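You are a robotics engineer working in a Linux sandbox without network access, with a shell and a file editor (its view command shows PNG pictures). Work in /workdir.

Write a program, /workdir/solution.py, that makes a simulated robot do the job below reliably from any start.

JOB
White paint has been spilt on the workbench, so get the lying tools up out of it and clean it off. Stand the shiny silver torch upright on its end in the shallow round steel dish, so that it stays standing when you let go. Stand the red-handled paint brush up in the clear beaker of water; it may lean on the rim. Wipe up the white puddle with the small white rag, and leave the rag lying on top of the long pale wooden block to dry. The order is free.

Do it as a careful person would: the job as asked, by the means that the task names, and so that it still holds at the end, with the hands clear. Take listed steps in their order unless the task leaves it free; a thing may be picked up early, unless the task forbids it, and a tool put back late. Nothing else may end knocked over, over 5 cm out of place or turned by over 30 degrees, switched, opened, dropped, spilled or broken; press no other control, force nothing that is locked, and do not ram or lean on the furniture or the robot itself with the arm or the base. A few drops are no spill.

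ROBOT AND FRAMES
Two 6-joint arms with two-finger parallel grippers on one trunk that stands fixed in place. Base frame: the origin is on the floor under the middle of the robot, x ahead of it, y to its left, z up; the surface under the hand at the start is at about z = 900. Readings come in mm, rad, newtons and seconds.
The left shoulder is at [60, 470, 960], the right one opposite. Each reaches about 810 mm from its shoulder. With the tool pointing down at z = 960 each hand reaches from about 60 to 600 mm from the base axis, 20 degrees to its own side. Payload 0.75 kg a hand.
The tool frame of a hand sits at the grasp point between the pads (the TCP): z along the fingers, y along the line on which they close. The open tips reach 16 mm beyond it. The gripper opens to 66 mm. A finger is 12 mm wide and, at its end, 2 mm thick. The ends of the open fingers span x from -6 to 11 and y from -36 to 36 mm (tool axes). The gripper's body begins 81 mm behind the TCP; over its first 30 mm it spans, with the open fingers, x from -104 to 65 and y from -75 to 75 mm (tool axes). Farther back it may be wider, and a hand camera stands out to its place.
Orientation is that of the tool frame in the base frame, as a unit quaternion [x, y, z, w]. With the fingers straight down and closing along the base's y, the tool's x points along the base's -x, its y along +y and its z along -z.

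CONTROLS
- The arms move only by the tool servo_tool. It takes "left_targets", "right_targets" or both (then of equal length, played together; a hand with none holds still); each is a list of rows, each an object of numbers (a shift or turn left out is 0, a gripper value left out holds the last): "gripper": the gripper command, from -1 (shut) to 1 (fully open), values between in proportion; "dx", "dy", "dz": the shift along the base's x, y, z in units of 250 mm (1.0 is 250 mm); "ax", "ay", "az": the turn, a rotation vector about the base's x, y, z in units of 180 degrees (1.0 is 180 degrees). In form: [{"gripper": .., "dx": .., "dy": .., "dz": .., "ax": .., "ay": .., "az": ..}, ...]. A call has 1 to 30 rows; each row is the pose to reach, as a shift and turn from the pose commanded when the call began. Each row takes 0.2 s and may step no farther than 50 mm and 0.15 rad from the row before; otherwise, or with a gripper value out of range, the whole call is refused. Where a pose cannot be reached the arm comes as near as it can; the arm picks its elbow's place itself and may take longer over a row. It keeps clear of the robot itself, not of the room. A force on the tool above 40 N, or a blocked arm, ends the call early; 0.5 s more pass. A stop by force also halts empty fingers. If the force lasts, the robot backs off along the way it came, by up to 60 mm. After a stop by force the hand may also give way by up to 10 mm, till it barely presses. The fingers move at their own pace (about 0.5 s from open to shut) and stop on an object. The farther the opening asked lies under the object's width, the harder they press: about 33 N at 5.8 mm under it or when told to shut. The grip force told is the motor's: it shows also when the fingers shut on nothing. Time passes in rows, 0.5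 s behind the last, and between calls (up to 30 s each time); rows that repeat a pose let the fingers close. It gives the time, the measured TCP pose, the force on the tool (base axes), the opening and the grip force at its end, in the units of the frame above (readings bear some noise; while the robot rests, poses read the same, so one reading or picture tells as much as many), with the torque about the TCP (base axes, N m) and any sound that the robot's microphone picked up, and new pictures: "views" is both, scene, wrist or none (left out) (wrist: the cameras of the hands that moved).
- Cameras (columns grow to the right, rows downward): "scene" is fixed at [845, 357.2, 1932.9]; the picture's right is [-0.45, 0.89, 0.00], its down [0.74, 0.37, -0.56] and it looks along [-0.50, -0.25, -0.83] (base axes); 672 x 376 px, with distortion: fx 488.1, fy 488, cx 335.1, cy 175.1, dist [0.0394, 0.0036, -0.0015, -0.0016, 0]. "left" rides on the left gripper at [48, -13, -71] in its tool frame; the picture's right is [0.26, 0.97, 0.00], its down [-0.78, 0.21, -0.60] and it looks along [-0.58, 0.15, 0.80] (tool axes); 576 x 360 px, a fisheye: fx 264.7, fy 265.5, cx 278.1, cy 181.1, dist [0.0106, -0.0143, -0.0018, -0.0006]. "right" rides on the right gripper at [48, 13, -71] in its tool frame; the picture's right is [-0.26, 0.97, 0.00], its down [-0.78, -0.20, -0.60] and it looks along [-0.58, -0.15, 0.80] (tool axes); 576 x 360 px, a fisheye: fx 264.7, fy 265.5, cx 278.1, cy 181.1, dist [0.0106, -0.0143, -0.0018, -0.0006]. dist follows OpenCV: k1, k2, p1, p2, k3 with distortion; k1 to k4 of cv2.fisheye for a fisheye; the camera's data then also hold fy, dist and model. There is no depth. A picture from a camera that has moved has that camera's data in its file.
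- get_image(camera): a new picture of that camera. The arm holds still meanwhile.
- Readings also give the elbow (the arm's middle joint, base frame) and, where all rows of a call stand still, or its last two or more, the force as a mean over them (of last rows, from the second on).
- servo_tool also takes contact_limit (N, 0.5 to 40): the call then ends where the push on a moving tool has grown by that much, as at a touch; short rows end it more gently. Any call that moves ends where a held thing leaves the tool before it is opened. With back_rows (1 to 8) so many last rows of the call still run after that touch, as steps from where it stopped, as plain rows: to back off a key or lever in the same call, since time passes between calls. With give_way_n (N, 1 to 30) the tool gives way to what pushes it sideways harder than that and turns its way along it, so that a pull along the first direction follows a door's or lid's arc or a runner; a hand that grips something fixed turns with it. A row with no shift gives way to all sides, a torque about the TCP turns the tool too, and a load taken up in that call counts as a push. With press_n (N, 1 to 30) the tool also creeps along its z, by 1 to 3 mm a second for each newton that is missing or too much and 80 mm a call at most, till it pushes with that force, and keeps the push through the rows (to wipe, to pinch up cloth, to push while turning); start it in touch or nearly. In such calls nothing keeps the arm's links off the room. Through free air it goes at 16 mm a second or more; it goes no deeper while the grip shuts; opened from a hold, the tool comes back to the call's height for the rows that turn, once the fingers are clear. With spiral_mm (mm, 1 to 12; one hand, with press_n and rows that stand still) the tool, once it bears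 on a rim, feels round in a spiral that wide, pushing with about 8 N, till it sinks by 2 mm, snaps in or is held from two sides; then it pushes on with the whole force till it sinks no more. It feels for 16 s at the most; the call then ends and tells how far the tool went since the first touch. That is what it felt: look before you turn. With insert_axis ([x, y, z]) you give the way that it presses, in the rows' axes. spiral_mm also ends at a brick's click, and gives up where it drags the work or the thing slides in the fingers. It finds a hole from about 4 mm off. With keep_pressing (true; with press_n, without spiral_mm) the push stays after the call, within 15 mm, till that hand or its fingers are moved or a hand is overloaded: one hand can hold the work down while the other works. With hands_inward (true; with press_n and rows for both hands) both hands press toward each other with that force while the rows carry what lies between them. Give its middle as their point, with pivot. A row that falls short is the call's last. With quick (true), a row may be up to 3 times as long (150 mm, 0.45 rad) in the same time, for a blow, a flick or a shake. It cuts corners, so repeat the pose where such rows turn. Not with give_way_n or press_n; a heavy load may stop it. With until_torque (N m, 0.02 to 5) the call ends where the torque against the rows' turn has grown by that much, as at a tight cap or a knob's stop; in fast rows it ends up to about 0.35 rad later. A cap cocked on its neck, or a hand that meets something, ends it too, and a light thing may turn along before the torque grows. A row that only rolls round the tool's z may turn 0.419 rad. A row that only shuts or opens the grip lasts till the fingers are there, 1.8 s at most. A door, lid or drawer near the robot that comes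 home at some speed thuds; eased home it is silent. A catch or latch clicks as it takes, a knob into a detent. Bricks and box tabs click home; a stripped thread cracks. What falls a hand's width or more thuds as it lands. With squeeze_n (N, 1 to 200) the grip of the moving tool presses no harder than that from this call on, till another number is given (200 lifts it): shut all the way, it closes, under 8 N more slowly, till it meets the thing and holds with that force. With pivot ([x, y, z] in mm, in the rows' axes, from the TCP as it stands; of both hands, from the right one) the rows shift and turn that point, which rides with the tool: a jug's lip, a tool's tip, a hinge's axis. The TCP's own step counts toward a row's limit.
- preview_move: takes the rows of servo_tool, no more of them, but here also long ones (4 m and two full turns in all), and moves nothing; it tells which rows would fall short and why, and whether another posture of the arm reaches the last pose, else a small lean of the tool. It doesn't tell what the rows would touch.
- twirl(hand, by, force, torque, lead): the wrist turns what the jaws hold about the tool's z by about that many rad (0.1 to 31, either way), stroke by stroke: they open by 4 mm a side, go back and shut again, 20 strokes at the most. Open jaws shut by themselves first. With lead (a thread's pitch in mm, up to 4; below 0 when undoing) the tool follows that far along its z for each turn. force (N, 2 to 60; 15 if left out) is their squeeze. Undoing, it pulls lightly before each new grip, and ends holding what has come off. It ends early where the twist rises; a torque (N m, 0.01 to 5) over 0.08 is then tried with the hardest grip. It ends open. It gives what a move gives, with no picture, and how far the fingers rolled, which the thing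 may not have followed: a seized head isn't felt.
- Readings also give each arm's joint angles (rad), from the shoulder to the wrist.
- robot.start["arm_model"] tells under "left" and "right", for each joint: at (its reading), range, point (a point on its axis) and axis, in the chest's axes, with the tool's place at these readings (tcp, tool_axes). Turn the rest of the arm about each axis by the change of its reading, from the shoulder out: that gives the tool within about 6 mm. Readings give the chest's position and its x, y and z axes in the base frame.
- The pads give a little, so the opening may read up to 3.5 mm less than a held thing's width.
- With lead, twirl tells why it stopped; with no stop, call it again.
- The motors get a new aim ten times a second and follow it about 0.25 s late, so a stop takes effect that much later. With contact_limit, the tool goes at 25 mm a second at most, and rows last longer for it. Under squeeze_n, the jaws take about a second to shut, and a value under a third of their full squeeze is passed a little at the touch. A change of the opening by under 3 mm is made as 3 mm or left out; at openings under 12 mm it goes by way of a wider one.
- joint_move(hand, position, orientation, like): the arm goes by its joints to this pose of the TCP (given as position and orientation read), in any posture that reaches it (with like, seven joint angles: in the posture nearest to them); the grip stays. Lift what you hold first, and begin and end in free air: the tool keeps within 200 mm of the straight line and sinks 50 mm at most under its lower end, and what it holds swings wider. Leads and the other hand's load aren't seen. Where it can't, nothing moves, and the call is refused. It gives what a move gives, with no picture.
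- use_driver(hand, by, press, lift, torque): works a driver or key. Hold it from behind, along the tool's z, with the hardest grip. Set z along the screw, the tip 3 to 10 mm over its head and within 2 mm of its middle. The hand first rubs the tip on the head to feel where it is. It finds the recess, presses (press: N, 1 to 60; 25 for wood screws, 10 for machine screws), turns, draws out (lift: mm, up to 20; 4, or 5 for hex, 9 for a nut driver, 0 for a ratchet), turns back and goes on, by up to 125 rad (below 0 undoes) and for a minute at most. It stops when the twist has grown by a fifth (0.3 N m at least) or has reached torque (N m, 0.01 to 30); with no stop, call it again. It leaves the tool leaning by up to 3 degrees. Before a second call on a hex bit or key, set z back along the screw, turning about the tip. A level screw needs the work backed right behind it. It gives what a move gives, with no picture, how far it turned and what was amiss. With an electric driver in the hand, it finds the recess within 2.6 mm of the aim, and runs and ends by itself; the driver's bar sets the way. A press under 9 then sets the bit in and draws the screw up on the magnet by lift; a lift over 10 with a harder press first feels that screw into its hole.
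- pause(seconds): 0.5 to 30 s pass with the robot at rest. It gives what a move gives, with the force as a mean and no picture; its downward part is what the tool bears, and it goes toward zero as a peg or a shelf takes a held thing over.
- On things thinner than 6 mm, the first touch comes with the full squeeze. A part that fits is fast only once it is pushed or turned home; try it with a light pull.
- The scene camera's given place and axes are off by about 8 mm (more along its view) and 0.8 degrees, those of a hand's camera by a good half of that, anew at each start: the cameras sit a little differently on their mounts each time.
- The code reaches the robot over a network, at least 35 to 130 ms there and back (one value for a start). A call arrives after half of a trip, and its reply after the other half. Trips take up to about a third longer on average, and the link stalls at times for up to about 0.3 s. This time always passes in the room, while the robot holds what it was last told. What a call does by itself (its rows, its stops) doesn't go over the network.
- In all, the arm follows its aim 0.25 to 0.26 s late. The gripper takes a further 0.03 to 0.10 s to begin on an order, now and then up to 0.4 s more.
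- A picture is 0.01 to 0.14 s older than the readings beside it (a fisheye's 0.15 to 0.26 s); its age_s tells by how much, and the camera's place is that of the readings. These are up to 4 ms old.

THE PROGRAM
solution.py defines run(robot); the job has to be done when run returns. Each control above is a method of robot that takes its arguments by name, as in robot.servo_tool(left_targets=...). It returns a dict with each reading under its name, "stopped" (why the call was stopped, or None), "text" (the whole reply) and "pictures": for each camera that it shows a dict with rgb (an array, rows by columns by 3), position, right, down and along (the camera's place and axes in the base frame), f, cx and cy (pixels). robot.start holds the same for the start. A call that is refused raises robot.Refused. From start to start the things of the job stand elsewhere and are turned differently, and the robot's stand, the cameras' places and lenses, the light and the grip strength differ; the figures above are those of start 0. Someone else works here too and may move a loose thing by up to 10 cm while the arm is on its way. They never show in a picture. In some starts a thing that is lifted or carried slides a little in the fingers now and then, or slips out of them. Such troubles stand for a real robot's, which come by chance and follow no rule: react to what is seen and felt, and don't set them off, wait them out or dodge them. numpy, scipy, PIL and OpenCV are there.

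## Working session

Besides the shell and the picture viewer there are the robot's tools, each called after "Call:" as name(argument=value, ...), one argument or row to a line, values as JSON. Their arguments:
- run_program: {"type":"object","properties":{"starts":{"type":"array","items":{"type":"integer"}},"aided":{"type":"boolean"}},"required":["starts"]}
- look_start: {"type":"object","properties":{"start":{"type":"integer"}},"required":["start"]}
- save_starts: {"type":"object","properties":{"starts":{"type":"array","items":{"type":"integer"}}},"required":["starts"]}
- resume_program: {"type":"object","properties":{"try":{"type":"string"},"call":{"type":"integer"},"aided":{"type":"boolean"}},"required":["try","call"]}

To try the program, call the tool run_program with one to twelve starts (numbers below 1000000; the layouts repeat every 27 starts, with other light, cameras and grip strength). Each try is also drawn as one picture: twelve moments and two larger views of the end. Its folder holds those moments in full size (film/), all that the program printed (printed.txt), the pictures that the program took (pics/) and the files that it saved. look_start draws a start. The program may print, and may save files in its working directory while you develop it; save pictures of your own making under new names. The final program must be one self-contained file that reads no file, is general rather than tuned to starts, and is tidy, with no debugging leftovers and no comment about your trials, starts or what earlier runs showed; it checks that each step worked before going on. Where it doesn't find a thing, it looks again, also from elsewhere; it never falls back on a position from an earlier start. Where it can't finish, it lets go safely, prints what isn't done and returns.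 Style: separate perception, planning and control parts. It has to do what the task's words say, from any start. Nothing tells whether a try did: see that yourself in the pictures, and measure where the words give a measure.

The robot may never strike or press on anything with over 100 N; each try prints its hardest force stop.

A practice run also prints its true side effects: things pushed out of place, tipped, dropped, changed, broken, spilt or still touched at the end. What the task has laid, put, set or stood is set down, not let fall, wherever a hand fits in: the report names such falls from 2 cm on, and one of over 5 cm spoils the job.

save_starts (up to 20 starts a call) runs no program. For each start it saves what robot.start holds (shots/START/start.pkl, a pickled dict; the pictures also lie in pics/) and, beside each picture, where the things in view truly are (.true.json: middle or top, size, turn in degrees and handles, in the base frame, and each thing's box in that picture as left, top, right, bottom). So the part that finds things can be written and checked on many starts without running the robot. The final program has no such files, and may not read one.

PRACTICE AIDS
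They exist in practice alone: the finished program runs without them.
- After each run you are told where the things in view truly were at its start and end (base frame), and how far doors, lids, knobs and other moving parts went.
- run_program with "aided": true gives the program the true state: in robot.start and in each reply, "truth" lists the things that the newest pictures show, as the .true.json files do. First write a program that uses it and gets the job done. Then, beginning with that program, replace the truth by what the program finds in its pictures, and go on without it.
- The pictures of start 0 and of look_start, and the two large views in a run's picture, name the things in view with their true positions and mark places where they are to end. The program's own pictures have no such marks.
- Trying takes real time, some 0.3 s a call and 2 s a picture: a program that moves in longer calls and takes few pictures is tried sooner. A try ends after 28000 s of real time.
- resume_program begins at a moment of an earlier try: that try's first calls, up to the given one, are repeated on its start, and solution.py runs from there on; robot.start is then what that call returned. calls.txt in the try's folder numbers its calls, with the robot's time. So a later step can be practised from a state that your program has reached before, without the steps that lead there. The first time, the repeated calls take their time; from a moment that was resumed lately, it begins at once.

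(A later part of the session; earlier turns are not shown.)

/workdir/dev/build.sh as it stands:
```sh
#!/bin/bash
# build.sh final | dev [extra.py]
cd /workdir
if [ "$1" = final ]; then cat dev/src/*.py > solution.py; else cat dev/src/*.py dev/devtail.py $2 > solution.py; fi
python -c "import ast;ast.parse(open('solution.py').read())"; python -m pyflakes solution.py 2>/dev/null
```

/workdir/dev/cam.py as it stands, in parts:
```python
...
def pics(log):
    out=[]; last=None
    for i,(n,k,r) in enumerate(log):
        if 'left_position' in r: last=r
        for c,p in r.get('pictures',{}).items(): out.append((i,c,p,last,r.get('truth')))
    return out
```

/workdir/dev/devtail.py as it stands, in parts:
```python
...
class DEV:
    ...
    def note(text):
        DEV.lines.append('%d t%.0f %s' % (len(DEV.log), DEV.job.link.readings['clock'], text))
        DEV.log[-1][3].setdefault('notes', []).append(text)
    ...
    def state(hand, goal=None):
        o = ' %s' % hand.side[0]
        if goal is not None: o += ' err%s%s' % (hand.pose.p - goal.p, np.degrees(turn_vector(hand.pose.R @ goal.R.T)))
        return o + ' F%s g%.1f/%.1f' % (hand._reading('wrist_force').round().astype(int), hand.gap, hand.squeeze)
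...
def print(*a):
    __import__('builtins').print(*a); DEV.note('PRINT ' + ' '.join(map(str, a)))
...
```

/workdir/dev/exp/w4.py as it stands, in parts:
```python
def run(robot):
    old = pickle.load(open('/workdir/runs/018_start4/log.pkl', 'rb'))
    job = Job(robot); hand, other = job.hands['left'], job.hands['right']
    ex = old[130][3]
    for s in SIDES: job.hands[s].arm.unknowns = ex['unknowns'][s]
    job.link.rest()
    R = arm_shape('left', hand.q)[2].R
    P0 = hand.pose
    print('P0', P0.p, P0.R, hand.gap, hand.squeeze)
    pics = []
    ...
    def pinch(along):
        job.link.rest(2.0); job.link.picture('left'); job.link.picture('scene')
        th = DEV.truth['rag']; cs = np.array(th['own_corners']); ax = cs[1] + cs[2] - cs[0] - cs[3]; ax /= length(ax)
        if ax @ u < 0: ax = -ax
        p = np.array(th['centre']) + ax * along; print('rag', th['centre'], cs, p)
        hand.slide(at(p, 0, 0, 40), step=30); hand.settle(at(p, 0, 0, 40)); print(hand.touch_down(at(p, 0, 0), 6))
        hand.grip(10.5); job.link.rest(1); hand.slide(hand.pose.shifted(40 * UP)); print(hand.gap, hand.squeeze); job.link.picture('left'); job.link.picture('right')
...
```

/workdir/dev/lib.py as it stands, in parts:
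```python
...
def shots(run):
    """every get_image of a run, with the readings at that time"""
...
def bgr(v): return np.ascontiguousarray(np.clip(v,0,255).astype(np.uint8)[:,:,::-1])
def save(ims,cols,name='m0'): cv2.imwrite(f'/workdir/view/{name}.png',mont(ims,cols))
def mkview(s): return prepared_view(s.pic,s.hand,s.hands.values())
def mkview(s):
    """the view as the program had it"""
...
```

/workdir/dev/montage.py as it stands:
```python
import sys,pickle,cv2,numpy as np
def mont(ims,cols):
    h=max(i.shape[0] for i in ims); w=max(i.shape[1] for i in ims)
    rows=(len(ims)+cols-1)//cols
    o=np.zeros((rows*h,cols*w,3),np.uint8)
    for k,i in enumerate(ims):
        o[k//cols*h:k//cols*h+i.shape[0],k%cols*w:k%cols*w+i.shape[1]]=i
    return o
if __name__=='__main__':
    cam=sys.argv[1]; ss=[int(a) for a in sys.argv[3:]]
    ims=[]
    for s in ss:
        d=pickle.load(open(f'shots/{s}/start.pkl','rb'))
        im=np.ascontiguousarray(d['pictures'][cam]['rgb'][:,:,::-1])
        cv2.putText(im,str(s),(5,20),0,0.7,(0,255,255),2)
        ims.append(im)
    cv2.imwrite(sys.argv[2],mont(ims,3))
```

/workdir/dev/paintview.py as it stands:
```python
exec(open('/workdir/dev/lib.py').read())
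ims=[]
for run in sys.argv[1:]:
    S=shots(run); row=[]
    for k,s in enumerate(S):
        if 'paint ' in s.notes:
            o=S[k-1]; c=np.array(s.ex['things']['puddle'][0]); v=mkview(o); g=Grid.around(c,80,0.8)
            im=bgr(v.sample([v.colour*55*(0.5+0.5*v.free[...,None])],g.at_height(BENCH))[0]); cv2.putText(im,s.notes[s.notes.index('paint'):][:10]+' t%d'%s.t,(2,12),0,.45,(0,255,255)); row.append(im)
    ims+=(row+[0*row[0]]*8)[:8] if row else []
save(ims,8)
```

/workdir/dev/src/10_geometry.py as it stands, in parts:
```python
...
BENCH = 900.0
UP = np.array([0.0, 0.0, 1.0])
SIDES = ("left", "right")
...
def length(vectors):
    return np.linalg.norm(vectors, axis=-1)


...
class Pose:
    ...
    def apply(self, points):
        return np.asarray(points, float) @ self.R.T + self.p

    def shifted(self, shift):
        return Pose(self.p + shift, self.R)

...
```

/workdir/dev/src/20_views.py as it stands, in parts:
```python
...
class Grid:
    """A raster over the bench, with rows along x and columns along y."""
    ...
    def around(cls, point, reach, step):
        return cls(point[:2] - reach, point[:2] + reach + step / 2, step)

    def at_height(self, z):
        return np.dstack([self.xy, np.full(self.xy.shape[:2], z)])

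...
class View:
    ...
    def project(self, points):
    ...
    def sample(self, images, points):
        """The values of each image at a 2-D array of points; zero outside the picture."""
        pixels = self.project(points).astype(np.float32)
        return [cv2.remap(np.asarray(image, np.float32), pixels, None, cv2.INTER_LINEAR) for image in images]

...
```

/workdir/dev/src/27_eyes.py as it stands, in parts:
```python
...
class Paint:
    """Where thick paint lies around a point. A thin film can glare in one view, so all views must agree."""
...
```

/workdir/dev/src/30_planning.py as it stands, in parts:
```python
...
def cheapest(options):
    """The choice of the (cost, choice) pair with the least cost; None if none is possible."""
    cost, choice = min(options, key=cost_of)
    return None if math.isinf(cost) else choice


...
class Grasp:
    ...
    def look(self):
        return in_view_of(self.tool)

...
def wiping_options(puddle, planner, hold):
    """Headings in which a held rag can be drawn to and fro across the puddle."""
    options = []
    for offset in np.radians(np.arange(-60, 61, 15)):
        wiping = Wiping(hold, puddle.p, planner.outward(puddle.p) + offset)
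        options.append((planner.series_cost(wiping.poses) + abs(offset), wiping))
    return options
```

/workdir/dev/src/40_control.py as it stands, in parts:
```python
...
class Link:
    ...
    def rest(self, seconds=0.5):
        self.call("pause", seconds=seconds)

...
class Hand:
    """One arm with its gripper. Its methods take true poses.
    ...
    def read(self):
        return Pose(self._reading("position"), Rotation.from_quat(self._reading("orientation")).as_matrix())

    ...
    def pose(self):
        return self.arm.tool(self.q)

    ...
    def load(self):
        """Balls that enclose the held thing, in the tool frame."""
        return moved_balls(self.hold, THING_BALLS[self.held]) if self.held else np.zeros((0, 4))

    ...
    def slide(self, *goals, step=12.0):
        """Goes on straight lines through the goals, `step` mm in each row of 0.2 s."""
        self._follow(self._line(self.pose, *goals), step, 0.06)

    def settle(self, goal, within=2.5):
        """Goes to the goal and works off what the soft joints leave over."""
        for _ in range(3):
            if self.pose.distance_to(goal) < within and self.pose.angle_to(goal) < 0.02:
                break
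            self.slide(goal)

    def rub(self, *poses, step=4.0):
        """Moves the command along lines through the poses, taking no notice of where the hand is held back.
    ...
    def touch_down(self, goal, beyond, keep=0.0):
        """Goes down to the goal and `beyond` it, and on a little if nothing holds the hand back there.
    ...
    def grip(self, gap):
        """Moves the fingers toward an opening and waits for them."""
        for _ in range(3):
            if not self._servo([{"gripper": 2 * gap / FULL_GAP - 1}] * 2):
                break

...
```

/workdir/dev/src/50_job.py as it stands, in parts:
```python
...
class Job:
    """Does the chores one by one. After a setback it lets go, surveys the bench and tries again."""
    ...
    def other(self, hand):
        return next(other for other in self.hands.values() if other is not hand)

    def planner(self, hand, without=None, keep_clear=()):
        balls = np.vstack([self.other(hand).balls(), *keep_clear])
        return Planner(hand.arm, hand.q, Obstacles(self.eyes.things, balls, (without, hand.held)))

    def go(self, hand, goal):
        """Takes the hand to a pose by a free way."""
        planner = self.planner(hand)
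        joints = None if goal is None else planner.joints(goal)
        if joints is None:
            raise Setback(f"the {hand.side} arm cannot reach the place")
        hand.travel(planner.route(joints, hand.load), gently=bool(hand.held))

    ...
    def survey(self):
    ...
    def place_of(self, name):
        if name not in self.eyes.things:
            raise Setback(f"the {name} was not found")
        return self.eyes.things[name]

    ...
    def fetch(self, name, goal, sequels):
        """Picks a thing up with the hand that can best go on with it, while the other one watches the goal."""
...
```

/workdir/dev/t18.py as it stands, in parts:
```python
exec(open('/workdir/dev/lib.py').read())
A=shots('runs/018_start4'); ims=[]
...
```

```bash
cd /workdir && grep -v ' reg ' runs/025_start4/notes.txt | cut -c1-150 | sed -n 20,75p; python dev/paintview.py runs/025_start2 runs/024_start0
```

```text
59 t75 stand torch m0.25 at[603  92 996] y0 t90 d[13 -3  0] ty7.0 tt93
62 t85 plan rag left cost0.7 along0 tilt0.60
66 t92 rest rag n3 l0 m0.73 at[552 235 903] y139 t-0 d[ 7 -6  0] tyNone ttNone
69 t94 rest rag n3 l0 m0.72 at[552 235 903] y139 t-0 d[ 7 -6  0] tyNone ttNone
71 t97 touch True l err[ 0.1 -0.3 -0.5][-0.5 -0.1  0.5] F[ 2 -2 10] g65.8/0.0
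72 t99 STOP stopped in row 2 (left hand): the held thing left the tool; the commanded pose is now the measured one
72 t99 PRINT Setback: the thing slipped out of the fingers.
73 t101 grip 66.0 z900.5 l F[-5  2 -1] g66.1/0.1
75 t104 grip 66.0 z1133.4 r F[1 2 2] g66.1/0.1
93 t127 stand torch m0.28 at[599  92 996] y0 t90 d[ 9 -3  0] ty7.0 tt93
93 t127 rest beaker n3 l0 m0.45 at[523 -65 900] y0 t90 d[  4  -3 -60] ty93.0 tt0
93 t127 rest brush n48 l0 m0.81 at[ 416 -411  908] y88 t-0 d[ 6 -3  0] ty89.0 tt0
93 t127 rest block n3 l0 m0.84 at[443 410 910] y54 t-0 d[ 6 -5  0] ty54.0 tt0
93 t127 rest rag n48 l0 m0.34 at[554 236 903] y147 t-0 d[11 -5 -8] tyNone ttNone
93 t127 PRINT Setback: the rag was not found.
94 t130 grip 66.0 z1188.4 l F[ 6 -1  4] g66.1/0.0
95 t131 grip 66.0 z1190.4 r F[10  1  7] g66.1/0.1
111 t148 stand torch m0.28 at[599  93 996] y0 t90 d[ 9 -2  0] ty7.0 tt93
111 t148 rest beaker n3 l0 m0.47 at[523 -64 900] y0 t90 d[  4  -2 -60] ty93.0 tt0
111 t148 rest brush n48 l0 m0.81 at[ 418 -412  908] y88 t-0 d[ 8 -4  0] ty89.0 tt0
111 t148 rest block n3 l0 m0.83 at[443 410 910] y54 t-0 d[ 6 -5  0] ty54.0 tt0
111 t148 rest rag n48 l0 m0.36 at[376 -60 903] y104 t-0 d[-167 -301   -8] tyNone ttNone
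111 t148 plan brush right cost1.6 along-58 tilt0.05
115 t158 rest brush n3 l0 m0.76 at[ 416 -412  908] y88 t-0 d[ 6 -4  0] ty89.0 tt0
119 t161 rest brush n3 l0 m0.77 at[ 416 -411  908] y89 t-0 d[ 6 -3  0] ty89.0 tt0
122 t165 touch True r err[ 0.5 -0.3  1.3][-0.2 -0.3  0.1] F[ 2  1 20] g66.1/0.1
123 t166 STOP stopped in row 1 (right hand): the force on the tool passed its limit at 40 N (the readings are from after the
124 t167 grip 0 z901.6 r F[-3  0  1] g28.3/32.9
128 t171 held brush m0.79 ch[-0.9  0.3 -0.5][ 1.3 -0.3  1.1] at[ 417 -410  978] y88 t-0 d[ 6 -2  0] ty88.0 tt0
138 t184 held brush m0.62 ch[4.9 2.6 0.1][-0.2  2.1 -2.5] at[ 537  -63 1155] y-144 t80 d[ 7 -3 -1] ty-146.0 tt81
138 t184 rest beaker n3 l0 m0.43 at[524 -64 900] y0 t90 d[  5  -2 -60] ty93.0 tt0
142 t188 held brush m0.62 ch[ 0.6 -0.3 -0.4][ 0.3 -0.2 -0. ] at[ 534  -59 1119] y-157 t78 d[ 6 -3  0] ty-159.0 tt79
145 t191 held brush m0.62 ch[ 0.8 -0.4  0.5][-1.2 -0.3  0.6] at[ 533  -60 1070] y-161 t79 d[ 7 -3  0] ty-161.0 tt79
149 t196 grip 66.0 z1065.7 r F[2 0 5] g65.8/0.0
152 t199 stand brush m0.75 at[ 549  -58 1006] y-165 t59 d[ 4 -3  4] ty-165.0 tt62
155 t210 PRINT Setback: the rag was not found.
156 t211 grip 66.0 z1195.0 l F[ 1  0 -3] g66.1/0.1
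157 t212 grip 66.0 z1191.5 r F[ 2  1 -6] g65.8/0.2
173 t229 stand torch m0.30 at[599  93 996] y0 t90 d[ 9 -2  0] ty7.0 tt93
173 t229 stand brush m0.63 at[ 551  -56 1009] y-167 t60 d[ 6 -1  7] ty-165.0 tt62
173 t229 rest block n3 l0 m0.84 at[443 410 910] y54 t-0 d[ 6 -5  0] ty54.0 tt0
173 t229 rest rag n48 l0 m0.33 at[553 237 903] y146 t-0 d[10 -4 -8] tyNone ttNone
173 t229 PRINT Setback: the rag was not found.
174 t232 grip 66.0 z1186.9 l F[ 3 -1 -4] g66.1/0.2
175 t233 grip 66.0 z1189.7 r F[ 2  1 -5] g65.8/0.0
191 t251 stand torch m0.29 at[599  92 996] y0 t90 d[ 9 -3  0] ty7.0 tt93
191 t251 stand brush m0.61 at[ 552  -57 1006] y-164 t61 d[ 7 -2  4] ty-165.0 tt62
191 t251 rest block n3 l0 m0.83 at[443 410 910] y54 t-0 d[ 6 -5  0] ty54.0 tt0
191 t251 rest rag n48 l0 m0.32 at[554 236 903] y147 t-0 d[11 -5 -8] tyNone ttNone
191 t251 PRINT Setback: the rag was not found.
192 t254 grip 66.0 z1191.5 l F[6 0 5] g66.1/0.0
193 t254 grip 66.0 z1188.6 r F[9 1 7] g65.8/0.1
209 t272 stand torch m0.27 at[598  92 996] y0 t90 d[ 8 -3  0] ty7.0 tt93
209 t272 stand brush m0.61 at[ 551  -56 1008] y-166 t59 d[ 6 -1  6] ty-165.0 tt62
209 t272 rest block n3 l0 m0.83 at[443 410 910] y54 t-0 d[ 6 -5  0] ty54.0 tt0
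209 t272 rest rag n48 l0 m0.36 at[376 -60 903] y104 t-0 d[-167 -301   -8] tyNone ttNone
```

```bash
cd /workdir && cat > dev/pics.py <<'EOF'
exec(open('/workdir/dev/lib.py').read())
# pics.py cols scale RUN:i,j,k RUN:...   (notes call numbers; nearest get_image at or after)
cols=int(sys.argv[1]); k=float(sys.argv[2]); ims=[]
for a in sys.argv[3:]:
    run,idx=a.split(':'); S=shots('/workdir/runs/'+run)
    for i in idx.split(','):
        s=[s for s in S if s.i>=int(i)][0]; im=cv2.resize(bgr(s.pic['rgb']),None,fx=k,fy=k,interpolation=cv2.INTER_AREA if k<1 else cv2.INTER_CUBIC)
        cv2.putText(im,'%s %d %s t%d'%(run,s.i,s.cam,s.t),(4,14),0,.45,(0,255,255)); ims.append(im)
save(ims,cols)
EOF
python dev/pics.py 3 0.95 025_start2:75,107,180,214,247 025_start4:69,84,87,90; python - <<'EOF'
import pickle
for r,idx in (('025_start2',(78,79,111,112,113,114,183,184,185,186,217,218,251,252,253,254)),('025_start4',(71,72,73))):
    log=pickle.load(open('/workdir/runs/%s/log.pkl'%r,'rb'))
    for i in idx:
        n,k,rep,ex=log[i-1]
        print(r,i,n,len(k.get('left_targets',[])),k.get('left_targets',[{}])[-1].get('gripper'),rep['clock'],rep['left_position'],rep['left_finger_gap'],rep['left_gripper_force'],rep['left_wrist_force'],rep['stopped'])
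EOF
```

```text
025_start2 78 servo_tool 2 None 110.8 [499.7, 248.3, 922.6] 65.8 0.0 [1.8, -0.7, 12.8] None
025_start2 79 servo_tool 2 -0.7727272727272727 112.4 [501.0, 249.2, 922.5] 7.3 1.2 [2.6, -0.6, 11.2] None
025_start2 111 servo_tool 2 None 156.4 [500.2, 244.6, 922.5] 66.1 0.1 [2.7, 2.9, 14.6] None
025_start2 112 servo_tool 2 -0.7727272727272727 158.3 [499.6, 243.2, 922.5] 8.0 2.1 [-10.2, 2.3, 5.1] None
025_start2 113 servo_tool 4 None 159.7 [498.9, 243.6, 928.8] 7.7 0.9 [-1.2, -1.1, -10.4] None
025_start2 114 servo_tool 6 None 161.4 [500.8, 241.5, 988.8] 7.7 1.1 [0.1, 0.2, -9.4] None
025_start2 183 servo_tool 2 None 260.6 [511.7, 241.7, 922.8] 65.5 0.0 [1.2, -0.4, 11.9] None
025_start2 184 servo_tool 2 -0.7727272727272727 262.8 [512.6, 241.8, 922.7] 4.5 12.6 [3.5, -0.3, 7.1] None
025_start2 185 servo_tool 4 None 264.2 [510.6, 242.9, 928.5] 7.3 0.6 [-1.2, -0.9, -9.4] None
025_start2 186 servo_tool 6 None 265.9 [512.4, 239.0, 987.9] 7.3 1.0 [-0.6, -0.2, -9.5] None
025_start2 217 servo_tool 2 None 307.8 [513.7, 244.3, 923.1] 66.1 0.5 [1.6, 2.4, 14.1] None
025_start2 218 servo_tool 2 -0.7727272727272727 310.2 [512.3, 240.4, 923.2] 7.0 9.5 [0.3, -0.3, 2.1] stopped in row 2 (left hand): the held thing left the tool; the commanded pose is now the measured one
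025_start2 251 servo_tool 2 None 354.9 [521.6, 231.8, 923.9] 66.1 0.1 [4.8, 1.7, 14.0] None
025_start2 252 servo_tool 2 -0.7727272727272727 356.8 [520.3, 229.0, 924.1] 7.0 10.0 [-4.7, 1.7, 8.3] None
025_start2 253 servo_tool 4 None 358.8 [520.0, 230.9, 931.9] 11.2 1.1 [-3.5, 0.0, -4.0] None
025_start2 254 servo_tool 6 None 361.1 [522.1, 228.2, 993.6] 6.6 9.7 [-1.2, 0.0, -8.2] None
025_start4 71 servo_tool 5 None 97.4 [544.4, 228.6, 914.8] 65.8 0.0 [1.6, -2.1, 9.9] None
025_start4 72 servo_tool 2 -0.7727272727272727 99.3 [545.0, 229.6, 915.0] 8.0 0.7 [-9.4, 4.3, -0.6] stopped in row 2 (left hand): the held thing left the tool; the commanded pose is now the measured one
025_start4 73 servo_tool 2 1.0 100.7 [545.5, 229.0, 915.2] 66.1 0.1 [-5.1, 1.5, -1.1] None
```

View /workdir/view/m0.png

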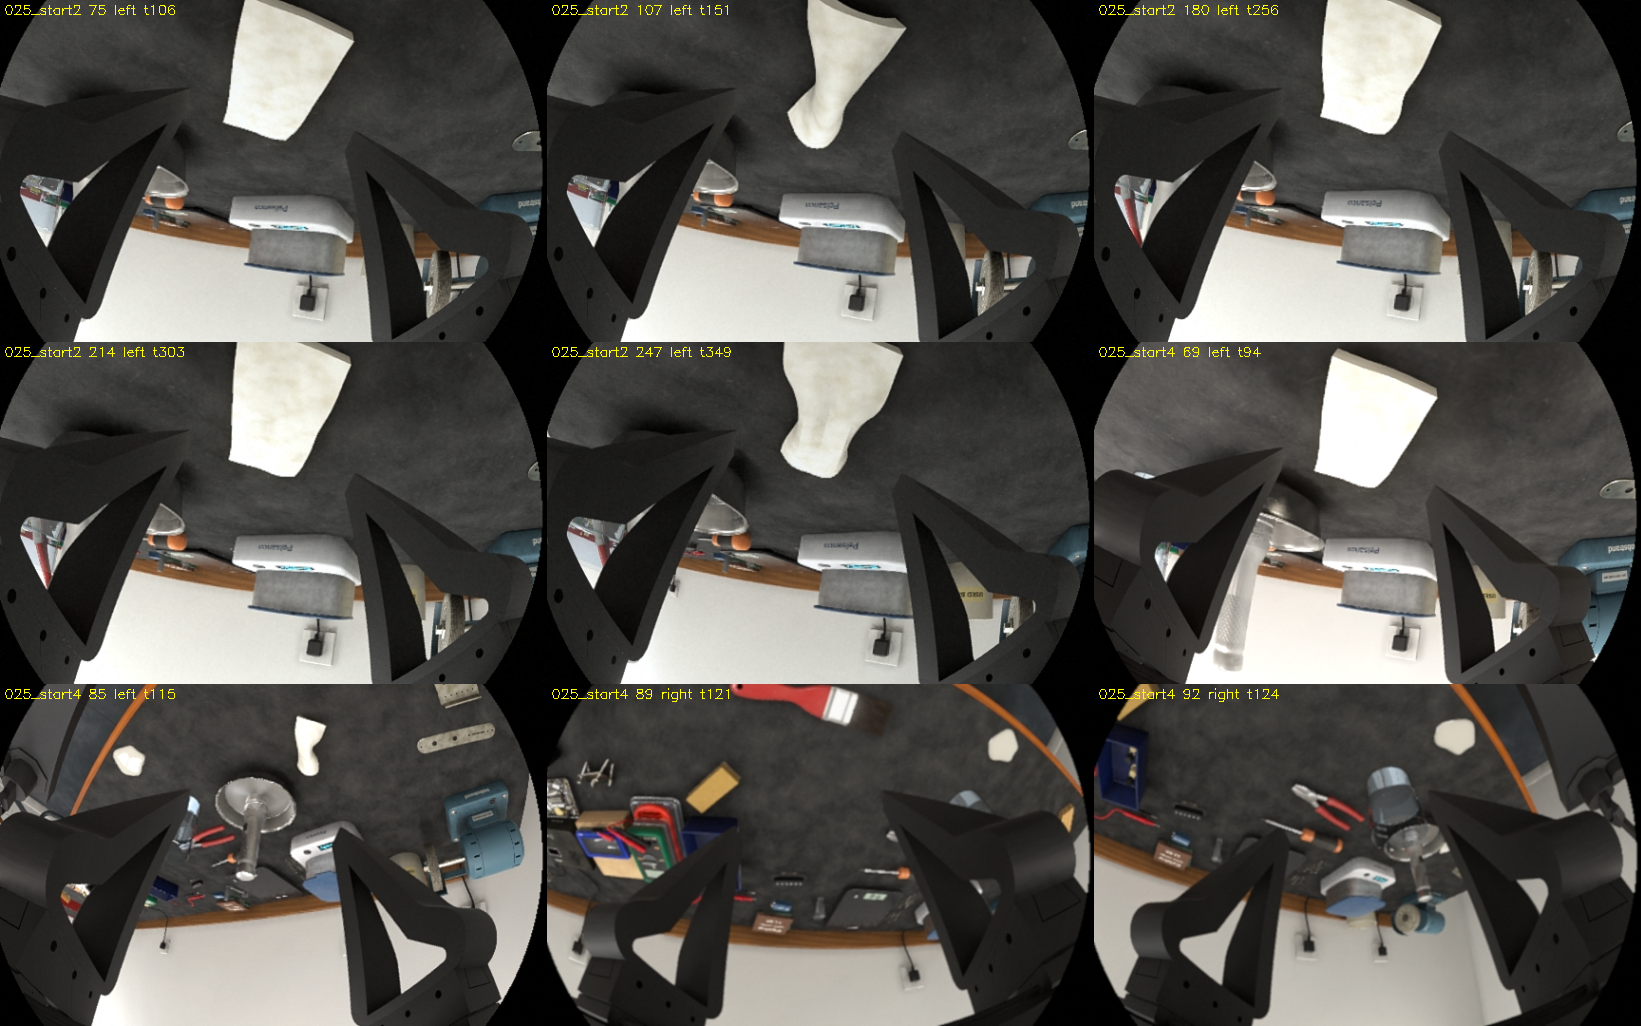

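```bash
cd /workdir && python dev/paintview.py runs/025_start2 runs/024_start0; cat runs/025_start2/printed.txt | tail -5; ls runs/025_start2 runs/025_start2/film
```

```text
Setback: the fingers missed the rag.
Setback: the rag is no longer in the fingers.
Setback: the rag is no longer in the fingers.
Setback: the thing slipped out of the fingers.
runs/025_start2:
calls.txt
film
film.png
log.pkl
notes.txt
pics
printed.txt
solution.py

runs/025_start2/film:
00_0s.png
01_41s.png
02_74s.png
03_106s.png
04_148s.png
05_204s.png
06_292s.png
07_391s.png
08_481s.png
09_526s.png
10_595s.png
11_646s.png
```

View /workdir/view/m0.png

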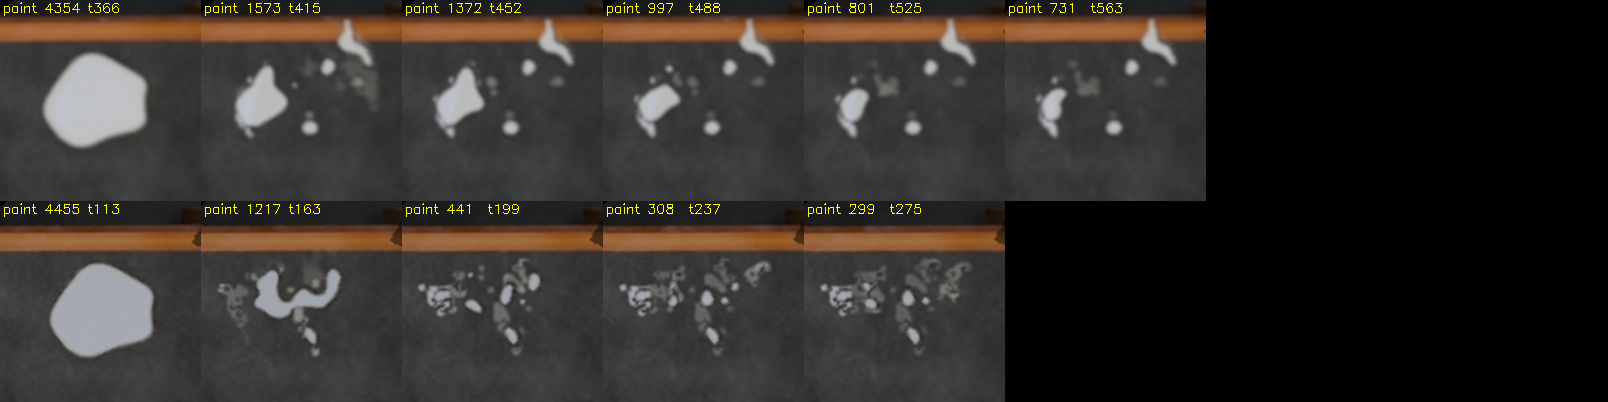

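```bash
cd /workdir && cat > dev/wet.py <<'EOF'
exec(open('/workdir/dev/lib.py').read())
ims=[]
for run in sys.argv[1:]:
    S=shots(run); row=[]; out=[]
    for k,s in enumerate(S):
        if 'paint ' in s.notes:
            for o in (S[k-1],s):
                v=mkview(o); h=[h for h in SIDES if h in o.ex['holds']][0]; T=o.hands[h].pose; u=v.project(T.apply((0,0,14))); r=70*v.focal[0]/length(T.p-v.pose.p); kk=100/r
                M=np.array([[kk,0,100-kk*u[0]],[0,kk,100-kk*u[1]]]); c=cv2.warpAffine(v.rgb,M,(200,200),flags=cv2.INTER_CUBIC)
                row.append(bgr(c)); g=c.mean(axis=2); out.append(np.percentile(c[g>0.6*g.max()],70,axis=0).round().astype(int).tolist())
    print(run,out[0::2],out[1::2]); ims+=(row[0::2]+[0*row[0]]*8)[:6]+(row[1::2]+[0*row[0]]*8)[:6]
save(ims,6)
EOF
python dev/wet.py runs/025_start2 runs/024_start0
```

```text
runs/025_start2 [[224, 221, 207], [208, 203, 184], [194, 189, 172], [200, 195, 177], [198, 193, 174], [196, 191, 173]] [[190, 184, 170], [142, 138, 126], [141, 134, 122], [142, 138, 125], [139, 134, 122], [134, 125, 115]]
runs/024_start0 [[255, 252, 250], [254, 250, 239], [250, 244, 234], [228, 221, 211], [249, 244, 232]] [[251, 255, 255], [239, 240, 229], [238, 239, 228], [238, 237, 226], [238, 238, 226]]
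```

View /workdir/view/m0.png

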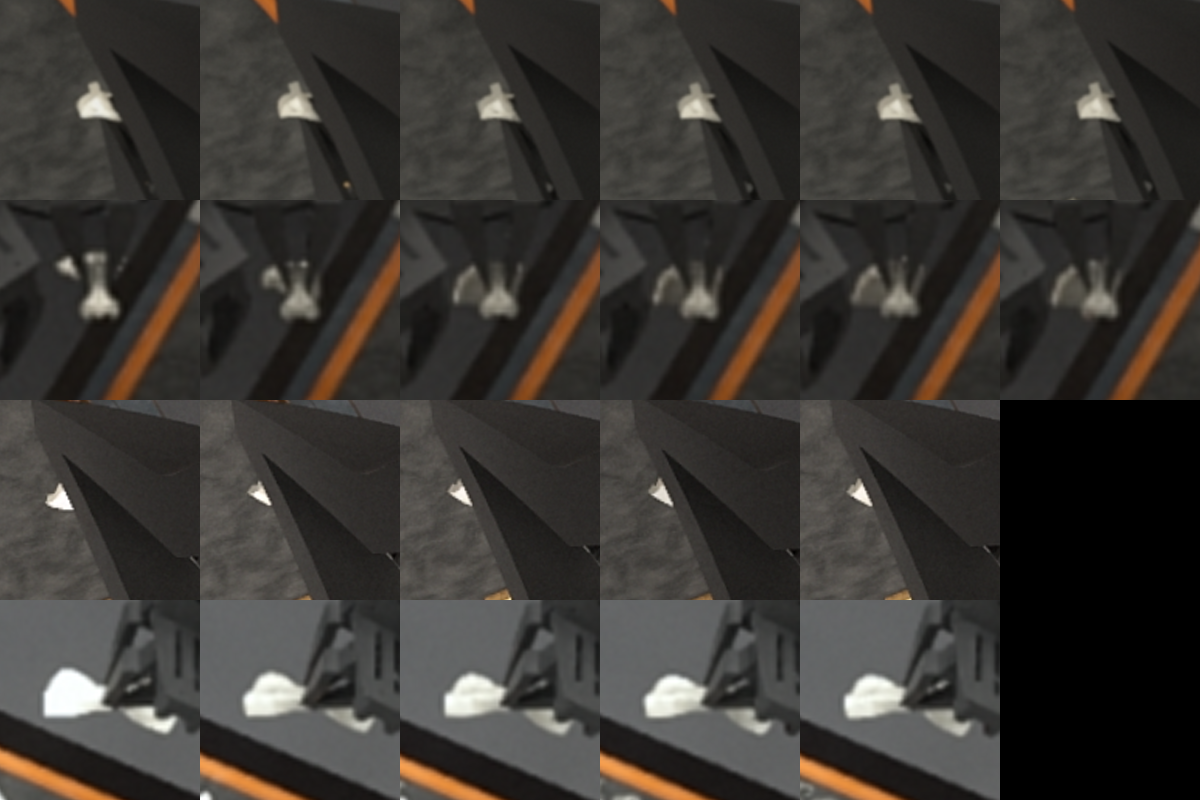

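```bash
cd /workdir
cat > dev/exp/x1.py <<'EOF'

RAG_PINCH = 12.0
def _grips(self, name): return True
Hand.grips = _grips
_old_servo = Hand._servo
def _servo(self, rows, **o):
    try: return _old_servo(self, rows, **o)
    except Setback: return True
Hand._servo = _servo
def xdo(self):
    self.survey()
    puddle = self.place_of("puddle")
    hand = self.fetch("rag", puddle, partial(wiping_options, puddle))
    w = cheapest(wiping_options(puddle, self.planner(hand), hand.hold))
    cams = (self.other(hand).side, "scene")
    def see(): Paint(self.eyes.look(hand.side, *cams)[1:], puddle.p)
    self.go(hand, w.aside); see()
    sign = 1 if w.frame.R[0, 1] > 0 else -1
    def at(al, ac, up=0): return w.at(w.frame.apply((al, sign * ac, 0))).shifted(up * UP)
    self.go(hand, at(0, 70, 40))
    hand.touch_down(at(0, 70), 2)
    z0 = hand.pose.p[2] - at(0, 70).p[2]
    DEV.note('z0 %.1f' % z0)
    hand.grip(50); self.link.rest(2); hand.slide(at(0, 70, 25)); hand.grip(22); see()
    hand.settle(at(0, 70, z0 + 12), within=2)
    hand.rub(hand.pose, at(0, 70, z0 - 2), step=3); DEV.note('press' + DEV.state(hand, at(0, 70, z0))); see()
    way = [(0, 70), (0, 35), (0, 0), (0, -30), (0, 10), (0, 75)]
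    for a, b in zip(way, way[1:]):
        hand.rub(at(*a, z0 - 2), at(*b, z0 - 2), step=1.2); DEV.note('slid' + DEV.state(hand, at(*b, z0))); see()
    hand.slide(hand.pose.shifted(40 * UP)); self.go(hand, w.aside); see()
Job.do = xdo
EOF
dev/build.sh dev dev/exp/x1.py
```

```text
(no output)
```

Call:
run_program(
  starts=[2],
  aided=true,
)

```text
start 2: the program ran to its end; ended at 138 s after 98 calls; force stops 0; side effects: none; picture: runs/026_start2/film.png
truly, at the start (base frame, mm): torch middle [314.0, 272.0, 922.0], turned 82.0 degrees; steel parts dish middle [495.0, 85.0, 921.0], turned 176.0 degrees; paint brush middle [362.0, -384.0, 908.0], turned 130.0 degrees; water beaker middle [456.0, -91.0, 960.0], turned 92.0 degrees; white rag middle [495.0, 241.0, 903.0], its own corners [[442.0, 257.0, 903.0], [514.0, 193.0, 903.0], [547.0, 223.0, 903.0], [475.0, 287.0, 903.0]], 100% lying open; maple offcut middle [302.0, 467.0, 910.0], turned -59.0 degrees; sanding block middle [528.0, -539.0, 910.0], turned -42.0 degrees; inner neck holder bar middle [159.0, -807.0, 1020.0], turned to -0.0 degrees (shut 0.0, open 110.0); guitar neck middle [104.0, -771.0, 992.0], turned -21.0 degrees; black meter plug middle [597.0, -670.0, 967.0], turned -86.0 degrees; spare knob middle [622.0, -514.0, 912.0], turned -90.0 degrees; red meter plug middle [606.0, -688.0, 967.0], turned -86.0 degrees; high E guitar string middle [224.0, -824.0, 944.0]; B guitar string middle [200.0, -821.0, 941.0]; G guitar string middle [182.0, -815.0, 933.0]; D guitar string middle [177.0, -820.0, 930.0]
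truly, at the end (base frame, mm): torch middle [314.0, 272.0, 922.0], turned 82.0 degrees; steel parts dish middle [495.0, 85.0, 921.0], turned 176.0 degrees; paint brush middle [362.0, -384.0, 908.0], turned 130.0 degrees; water beaker middle [456.0, -91.0, 960.0], turned 92.0 degrees; white rag middle [333.0, -25.0, 903.0], its own corners [[289.0, -3.0, 903.0], [325.0, -67.0, 903.0], [367.0, -60.0, 903.0], [327.0, 18.0, 903.0]], 95% lying open; maple offcut middle [302.0, 467.0, 910.0], turned -59.0 degrees; pliers middle [572.0, -120.0, 908.0], turned -98.0 degrees
truly, parts that move: inner neck holder bar turns from 0 (shut) to 110 (open) degrees: -0 at the start, -0 to -0 on the way, -0 at the end; cleaner start key slides from 0 (shut) to 2 (open) mm: -0 at the start, -0 to -0 on the way, -0 at the end; buffing wheel turns from 0 (shut) to 360 (open) degrees: 0 at the start, 0 to 0 on the way, 0 at the end; buffer power key slides from 0 (shut) to 2 (open) mm: -0 at the start, -0 to -0 on the way, -0 at the end; cleaner lid turns from 0 (shut) to 105 (open) degrees: -0 at the start, -0 to -0 on the way, -0 at the end; kitchen scale tare button slides from 0 (shut) to 2 (open) mm: -0 at the start, -0 to -0 on the way, -0 at the end
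```

```bash
cd /workdir && grep -v ' reg ' runs/026_start2/notes.txt | cut -c1-120 | tail -24; cat > dev/paintview.py <<'EOF'
exec(open('/workdir/dev/lib.py').read())
ims=[]; N=9
for run in sys.argv[1:]:
    S=shots(run); row=[]
    for k,s in enumerate(S):
        if 'paint ' in s.notes:
            o=S[k-1]; c=np.array(s.ex['things']['puddle'][0]); v=mkview(o); g=Grid.around(c,90,1.0)
            im=bgr(v.sample([v.colour*55*(0.5+0.5*v.free[...,None])],g.at_height(BENCH))[0]); cv2.putText(im,s.notes[s.notes.index('paint'):][:10]+' t%d'%s.t,(2,12),0,.45,(0,255,255)); row.append(im)
    ims+=(row+[0*row[0]]*N)[:N*math.ceil(len(row)/N)] if row else []
save(ims,N)
EOF
python dev/paintview.py runs/026_start2
```

```text
26 t38 rest rag n3 l0 m0.70 at[490 239 903] y139 t-0 d[-5 -2  0] tyNone ttNone
28 t41 touch True l err[ 0.  -0.6  1.4][-0.5 -0.2  0.2] F[ 3  3 18] g66.1/0.1
29 t43 STOP stopped in row 2 (left hand): the held thing left the tool; the commanded pose is now the measured one
30 t44 grip 12.0 z901.1 l F[ 1 -1  1] g11.2/1.1
37 t52 paint 4324 at[306.5 -52.5] l F[1 1 4] g11.2/0.6
46 t66 touch True l err[-2.2  3.2  1.7][ 0.2 -0.3 -0.1] F[ -1   2 -10] g11.2/0.1
46 t66 z0 1.7
47 t68 grip 50 z902.2 l F[ 3 -4 -6] g50.0/0.0
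50 t72 grip 22 z925.1 l F[ -2   2 -10] g22.0/0.0
54 t73 paint 4610 at[306.5 -52.5] l F[-1  1 -8] g22.0/0.0
57 t77 press l err[ 0.7 -0.5  1.2][-0.3 -0.1  0.1] F[ 4 -3  9] g22.0/0.1
61 t78 paint 4090 at[306.5 -54. ] l F[ 4 -3  9] g22.0/0.0
63 t86 slid l err[4.3 0.3 1.5][-0.4 -0.7  0.3] F[  9 -10  -2] g22.0/0.1
67 t87 paint 2189 at[305. -69.] l F[ 11 -15  -3] g22.0/0.0
69 t95 slid l err[3.1 0.1 1.2][-0.4 -1.   0.3] F[  8 -12  -2] g22.0/0.0
73 t96 paint 515 at[303.5 -91.5] l F[  9 -12  -2] g22.0/0.2
75 t102 slid l err[ 2.3 -0.1  4.2][-0.2 -1.   0.5] F[-5 14 -3] g22.4/0.2
79 t104 paint 488 at[326. -69.] l F[-5 13 -2] g22.4/0.2
81 t112 slid l err[-1.6 -0.6  3.3][-0.4 -0.3  0.3] F[-4  3 -4] g22.4/0.1
85 t113 paint 407 at[311. -93.] l F[-3  3 -5] g22.4/0.3
88 t126 slid l err[-4.4 -3.5  1.1][-0.5  0.2  0.2] F[-13  12   0] g22.4/0.6
92 t127 paint 2590 at[314.  -58.5] l F[-11  11   1] g22.4/0.4
99 t138 paint 4448 at[335.  -25.5] l F[1 0 5] g22.0/0.0
99 t138 END cpu 12
```

View /workdir/view/m0.png

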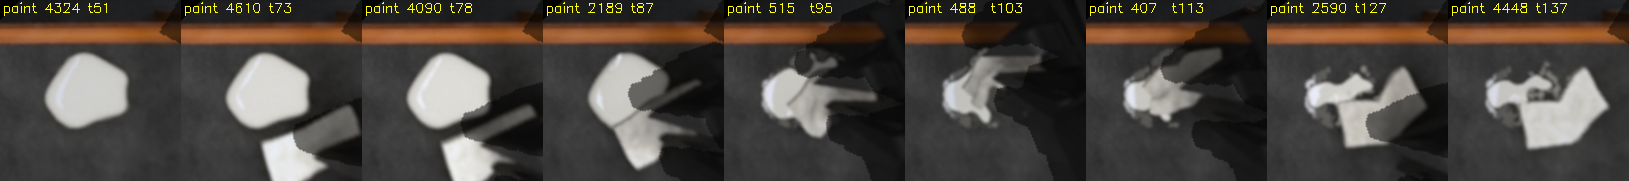

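```bash
cd /workdir && python - <<'EOF'
exec(open('/workdir/dev/lib.py').read())
S=shots('runs/026_start2'); ims=[]
for cam in ('left','right'):
  for s in S:
    if s.cam==cam and s.i>56:
        v=mkview(s); c=np.array(s.ex['things']['puddle'][0]); u=v.project(c if cam=='right' else s.hands['left'].pose.apply((-10,0,16))); r=(75 if cam=='right' else 150); k=105/r
        M=np.array([[k,0,105-k*u[0]],[0,k,105-k*u[1]]]); ims.append(bgr(cv2.warpAffine(v.rgb,M,(210,210),flags=cv2.INTER_CUBIC)))
save(ims,7)
EOF
```

```text
(no output)
```

View /workdir/view/m0.png

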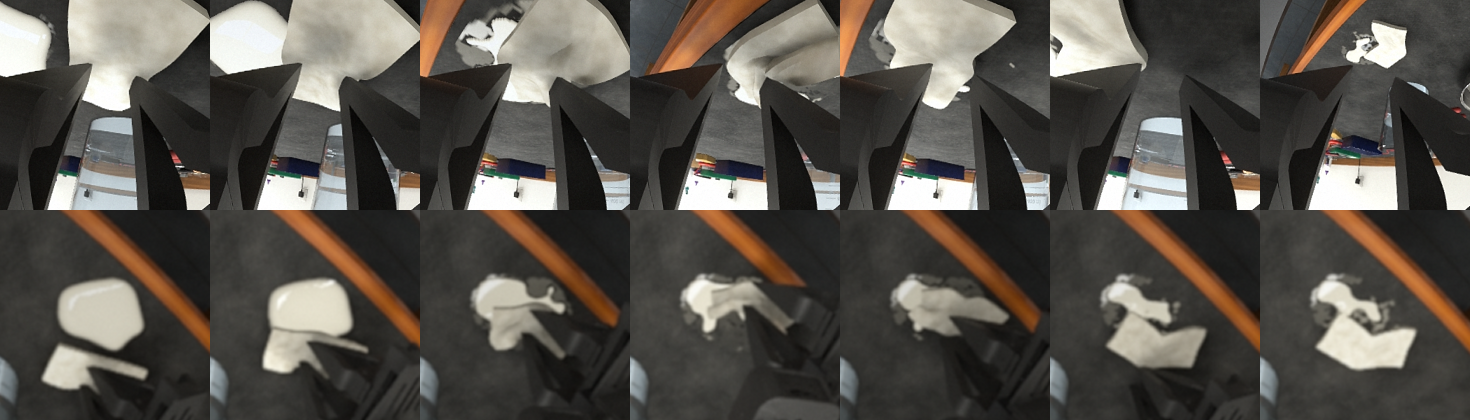

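```bash
cd /workdir; for r in 019 020 021 022 023; do echo == $r; tail -22 runs/${r}_start4/printed.txt | cut -c1-130; done; ls dev/exp view
```

```text
== 019
P0 [301.6 -53.1 984.3] [[-0.2  1.   0.2]
 [ 0.7  0.3 -0.6]
 [-0.6 -0.  -0.8]] 10.5 0.9
base t 200.5 white 1276.5 film 1475.0 [363.4 -84.7] 10.5 1.6
touch 9.39582033400211 3.1743525496826805
more t 248.9 white 922.75 film 2236.75 [365.2 -92. ] 10.5 0.6
touch 9.063556165076761 2.804913399801876
more2 t 298.6 white 1021.0 film 2717.0 [362.9 -93.2] 10.5 0.5
6.3 17.5
6.3 17.4
6.3 17.4
squeezed t 322.4 white 949.75 film 2661.0 [361.9 -93.4] 6.3 18.1
[-2.4  8.2 23.7] 6.3 17.3
pressed t 342.0 white 948.5 film 2628.5 [361.9 -93.7] 6.3 17.1
touch 9.09049658476988 5.343250070716181
after t 399.0 white 963.25 film 2412.75 [361.4 -97.1] 11.2 0.2
== 020
P0 [301.6 -53.1 984.3] [[-0.2  1.   0.2]
 [ 0.7  0.3 -0.6]
 [-0.6 -0.  -0.8]] 10.5 0.9
base t 200.7 white 1244.0 film 1500.0 [363.6 -84.6] 10.5 1.6
rag [394.0, 40.0, 905.0] [[364.  75. 903.]
 [382.   5. 903.]
 [421.   5. 903.]
 [404.  79. 903.]] [402.   7. 905.]
9.704827812353415
10.5 1.2
touch 8.488566210026875 4.7679548354633425
end t 262.4 white 1117.25 film 1423.0 [361.1 -85.6] 10.5 0.3
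rag [390.0, 60.0, 907.0] [[362.  69. 903.]
 [392.  31. 902.]
 [408.  23. 903.]
 [405.  72. 903.]] [377.9  91.8 907.4]
9.317800276906155
10.8 0.0
touch 9.990801825382505 5.468082940065074
end t 329.8 white 1275.5 film 2172.5 [367.  -70.9] 10.8 0.0
== 021
[ 368.4 -135.4  944.8] [-9.4 -5.1  1.1]
[ 366.4 -135.1  933.2] [-0.9  1.4  4.4]
== 022
[ 366.8 -115.7  942.9] [ 0.  -1.4  2.8]
[ 368.3 -116.5  930.3] [0.4 0.4 4.9]
== 023
P0 [301.6 -53.1 984.3] [[-0.2  1.   0.2]
 [ 0.7  0.3 -0.6]
 [-0.6 -0.  -0.8]] 10.5 0.9
base t 200.5 white 1245.5 film 1502.5 [363.6 -84.6] 10.5 1.6
laid t 216.4 white 285.75 film 3720.25 [355.7 -78.6] 66.1 0.0
laid30 t 248.6 white 193.5 film 3673.0 [352.1 -81.8] 66.1 0.0
rag [365.0, -105.0, 905.0] [[ 337.  -70.  903.]
 [ 355. -141.  903.]
 [ 392. -139.  903.]
 [ 377.  -66.  903.]] [ 365. -105.  905.]
10.060438418643002
10.8 0.3
lifted t 269.7 white 943.5 film 1312.5 [362.6 -82.7] 10.8 0.8
laid t 286.2 white 1398.75 film 3183.75 [361.7 -68. ] 65.8 0.1
laid30 t 318.4 white 1686.75 film 2867.0 [362.  -69.2] 65.8 0.0
rag [358.0, -85.0, 904.0] [[ 331.  -43.  903.]
 [ 345. -109.  902.]
 [ 387. -110.  903.]
 [ 373.  -42.  903.]] [358. -85. 904.]
9.646304780993432
9.1 0.6
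lifted t 340.3 white 871.75 film 1416.0 [360.9 -82.9] 10.1 1.2
dev/exp:
base.py
e1.py
e2.py
e3.py
e4.py
e5.py
e6.py
e7.py
e8.py
e9.py
f1.py
mk.sh
w1.py
w2.py
w3.py
w4.py
x1.py

view:
m0.png
m1.png
m2.png
t0.png
t1.png
t2.png
```

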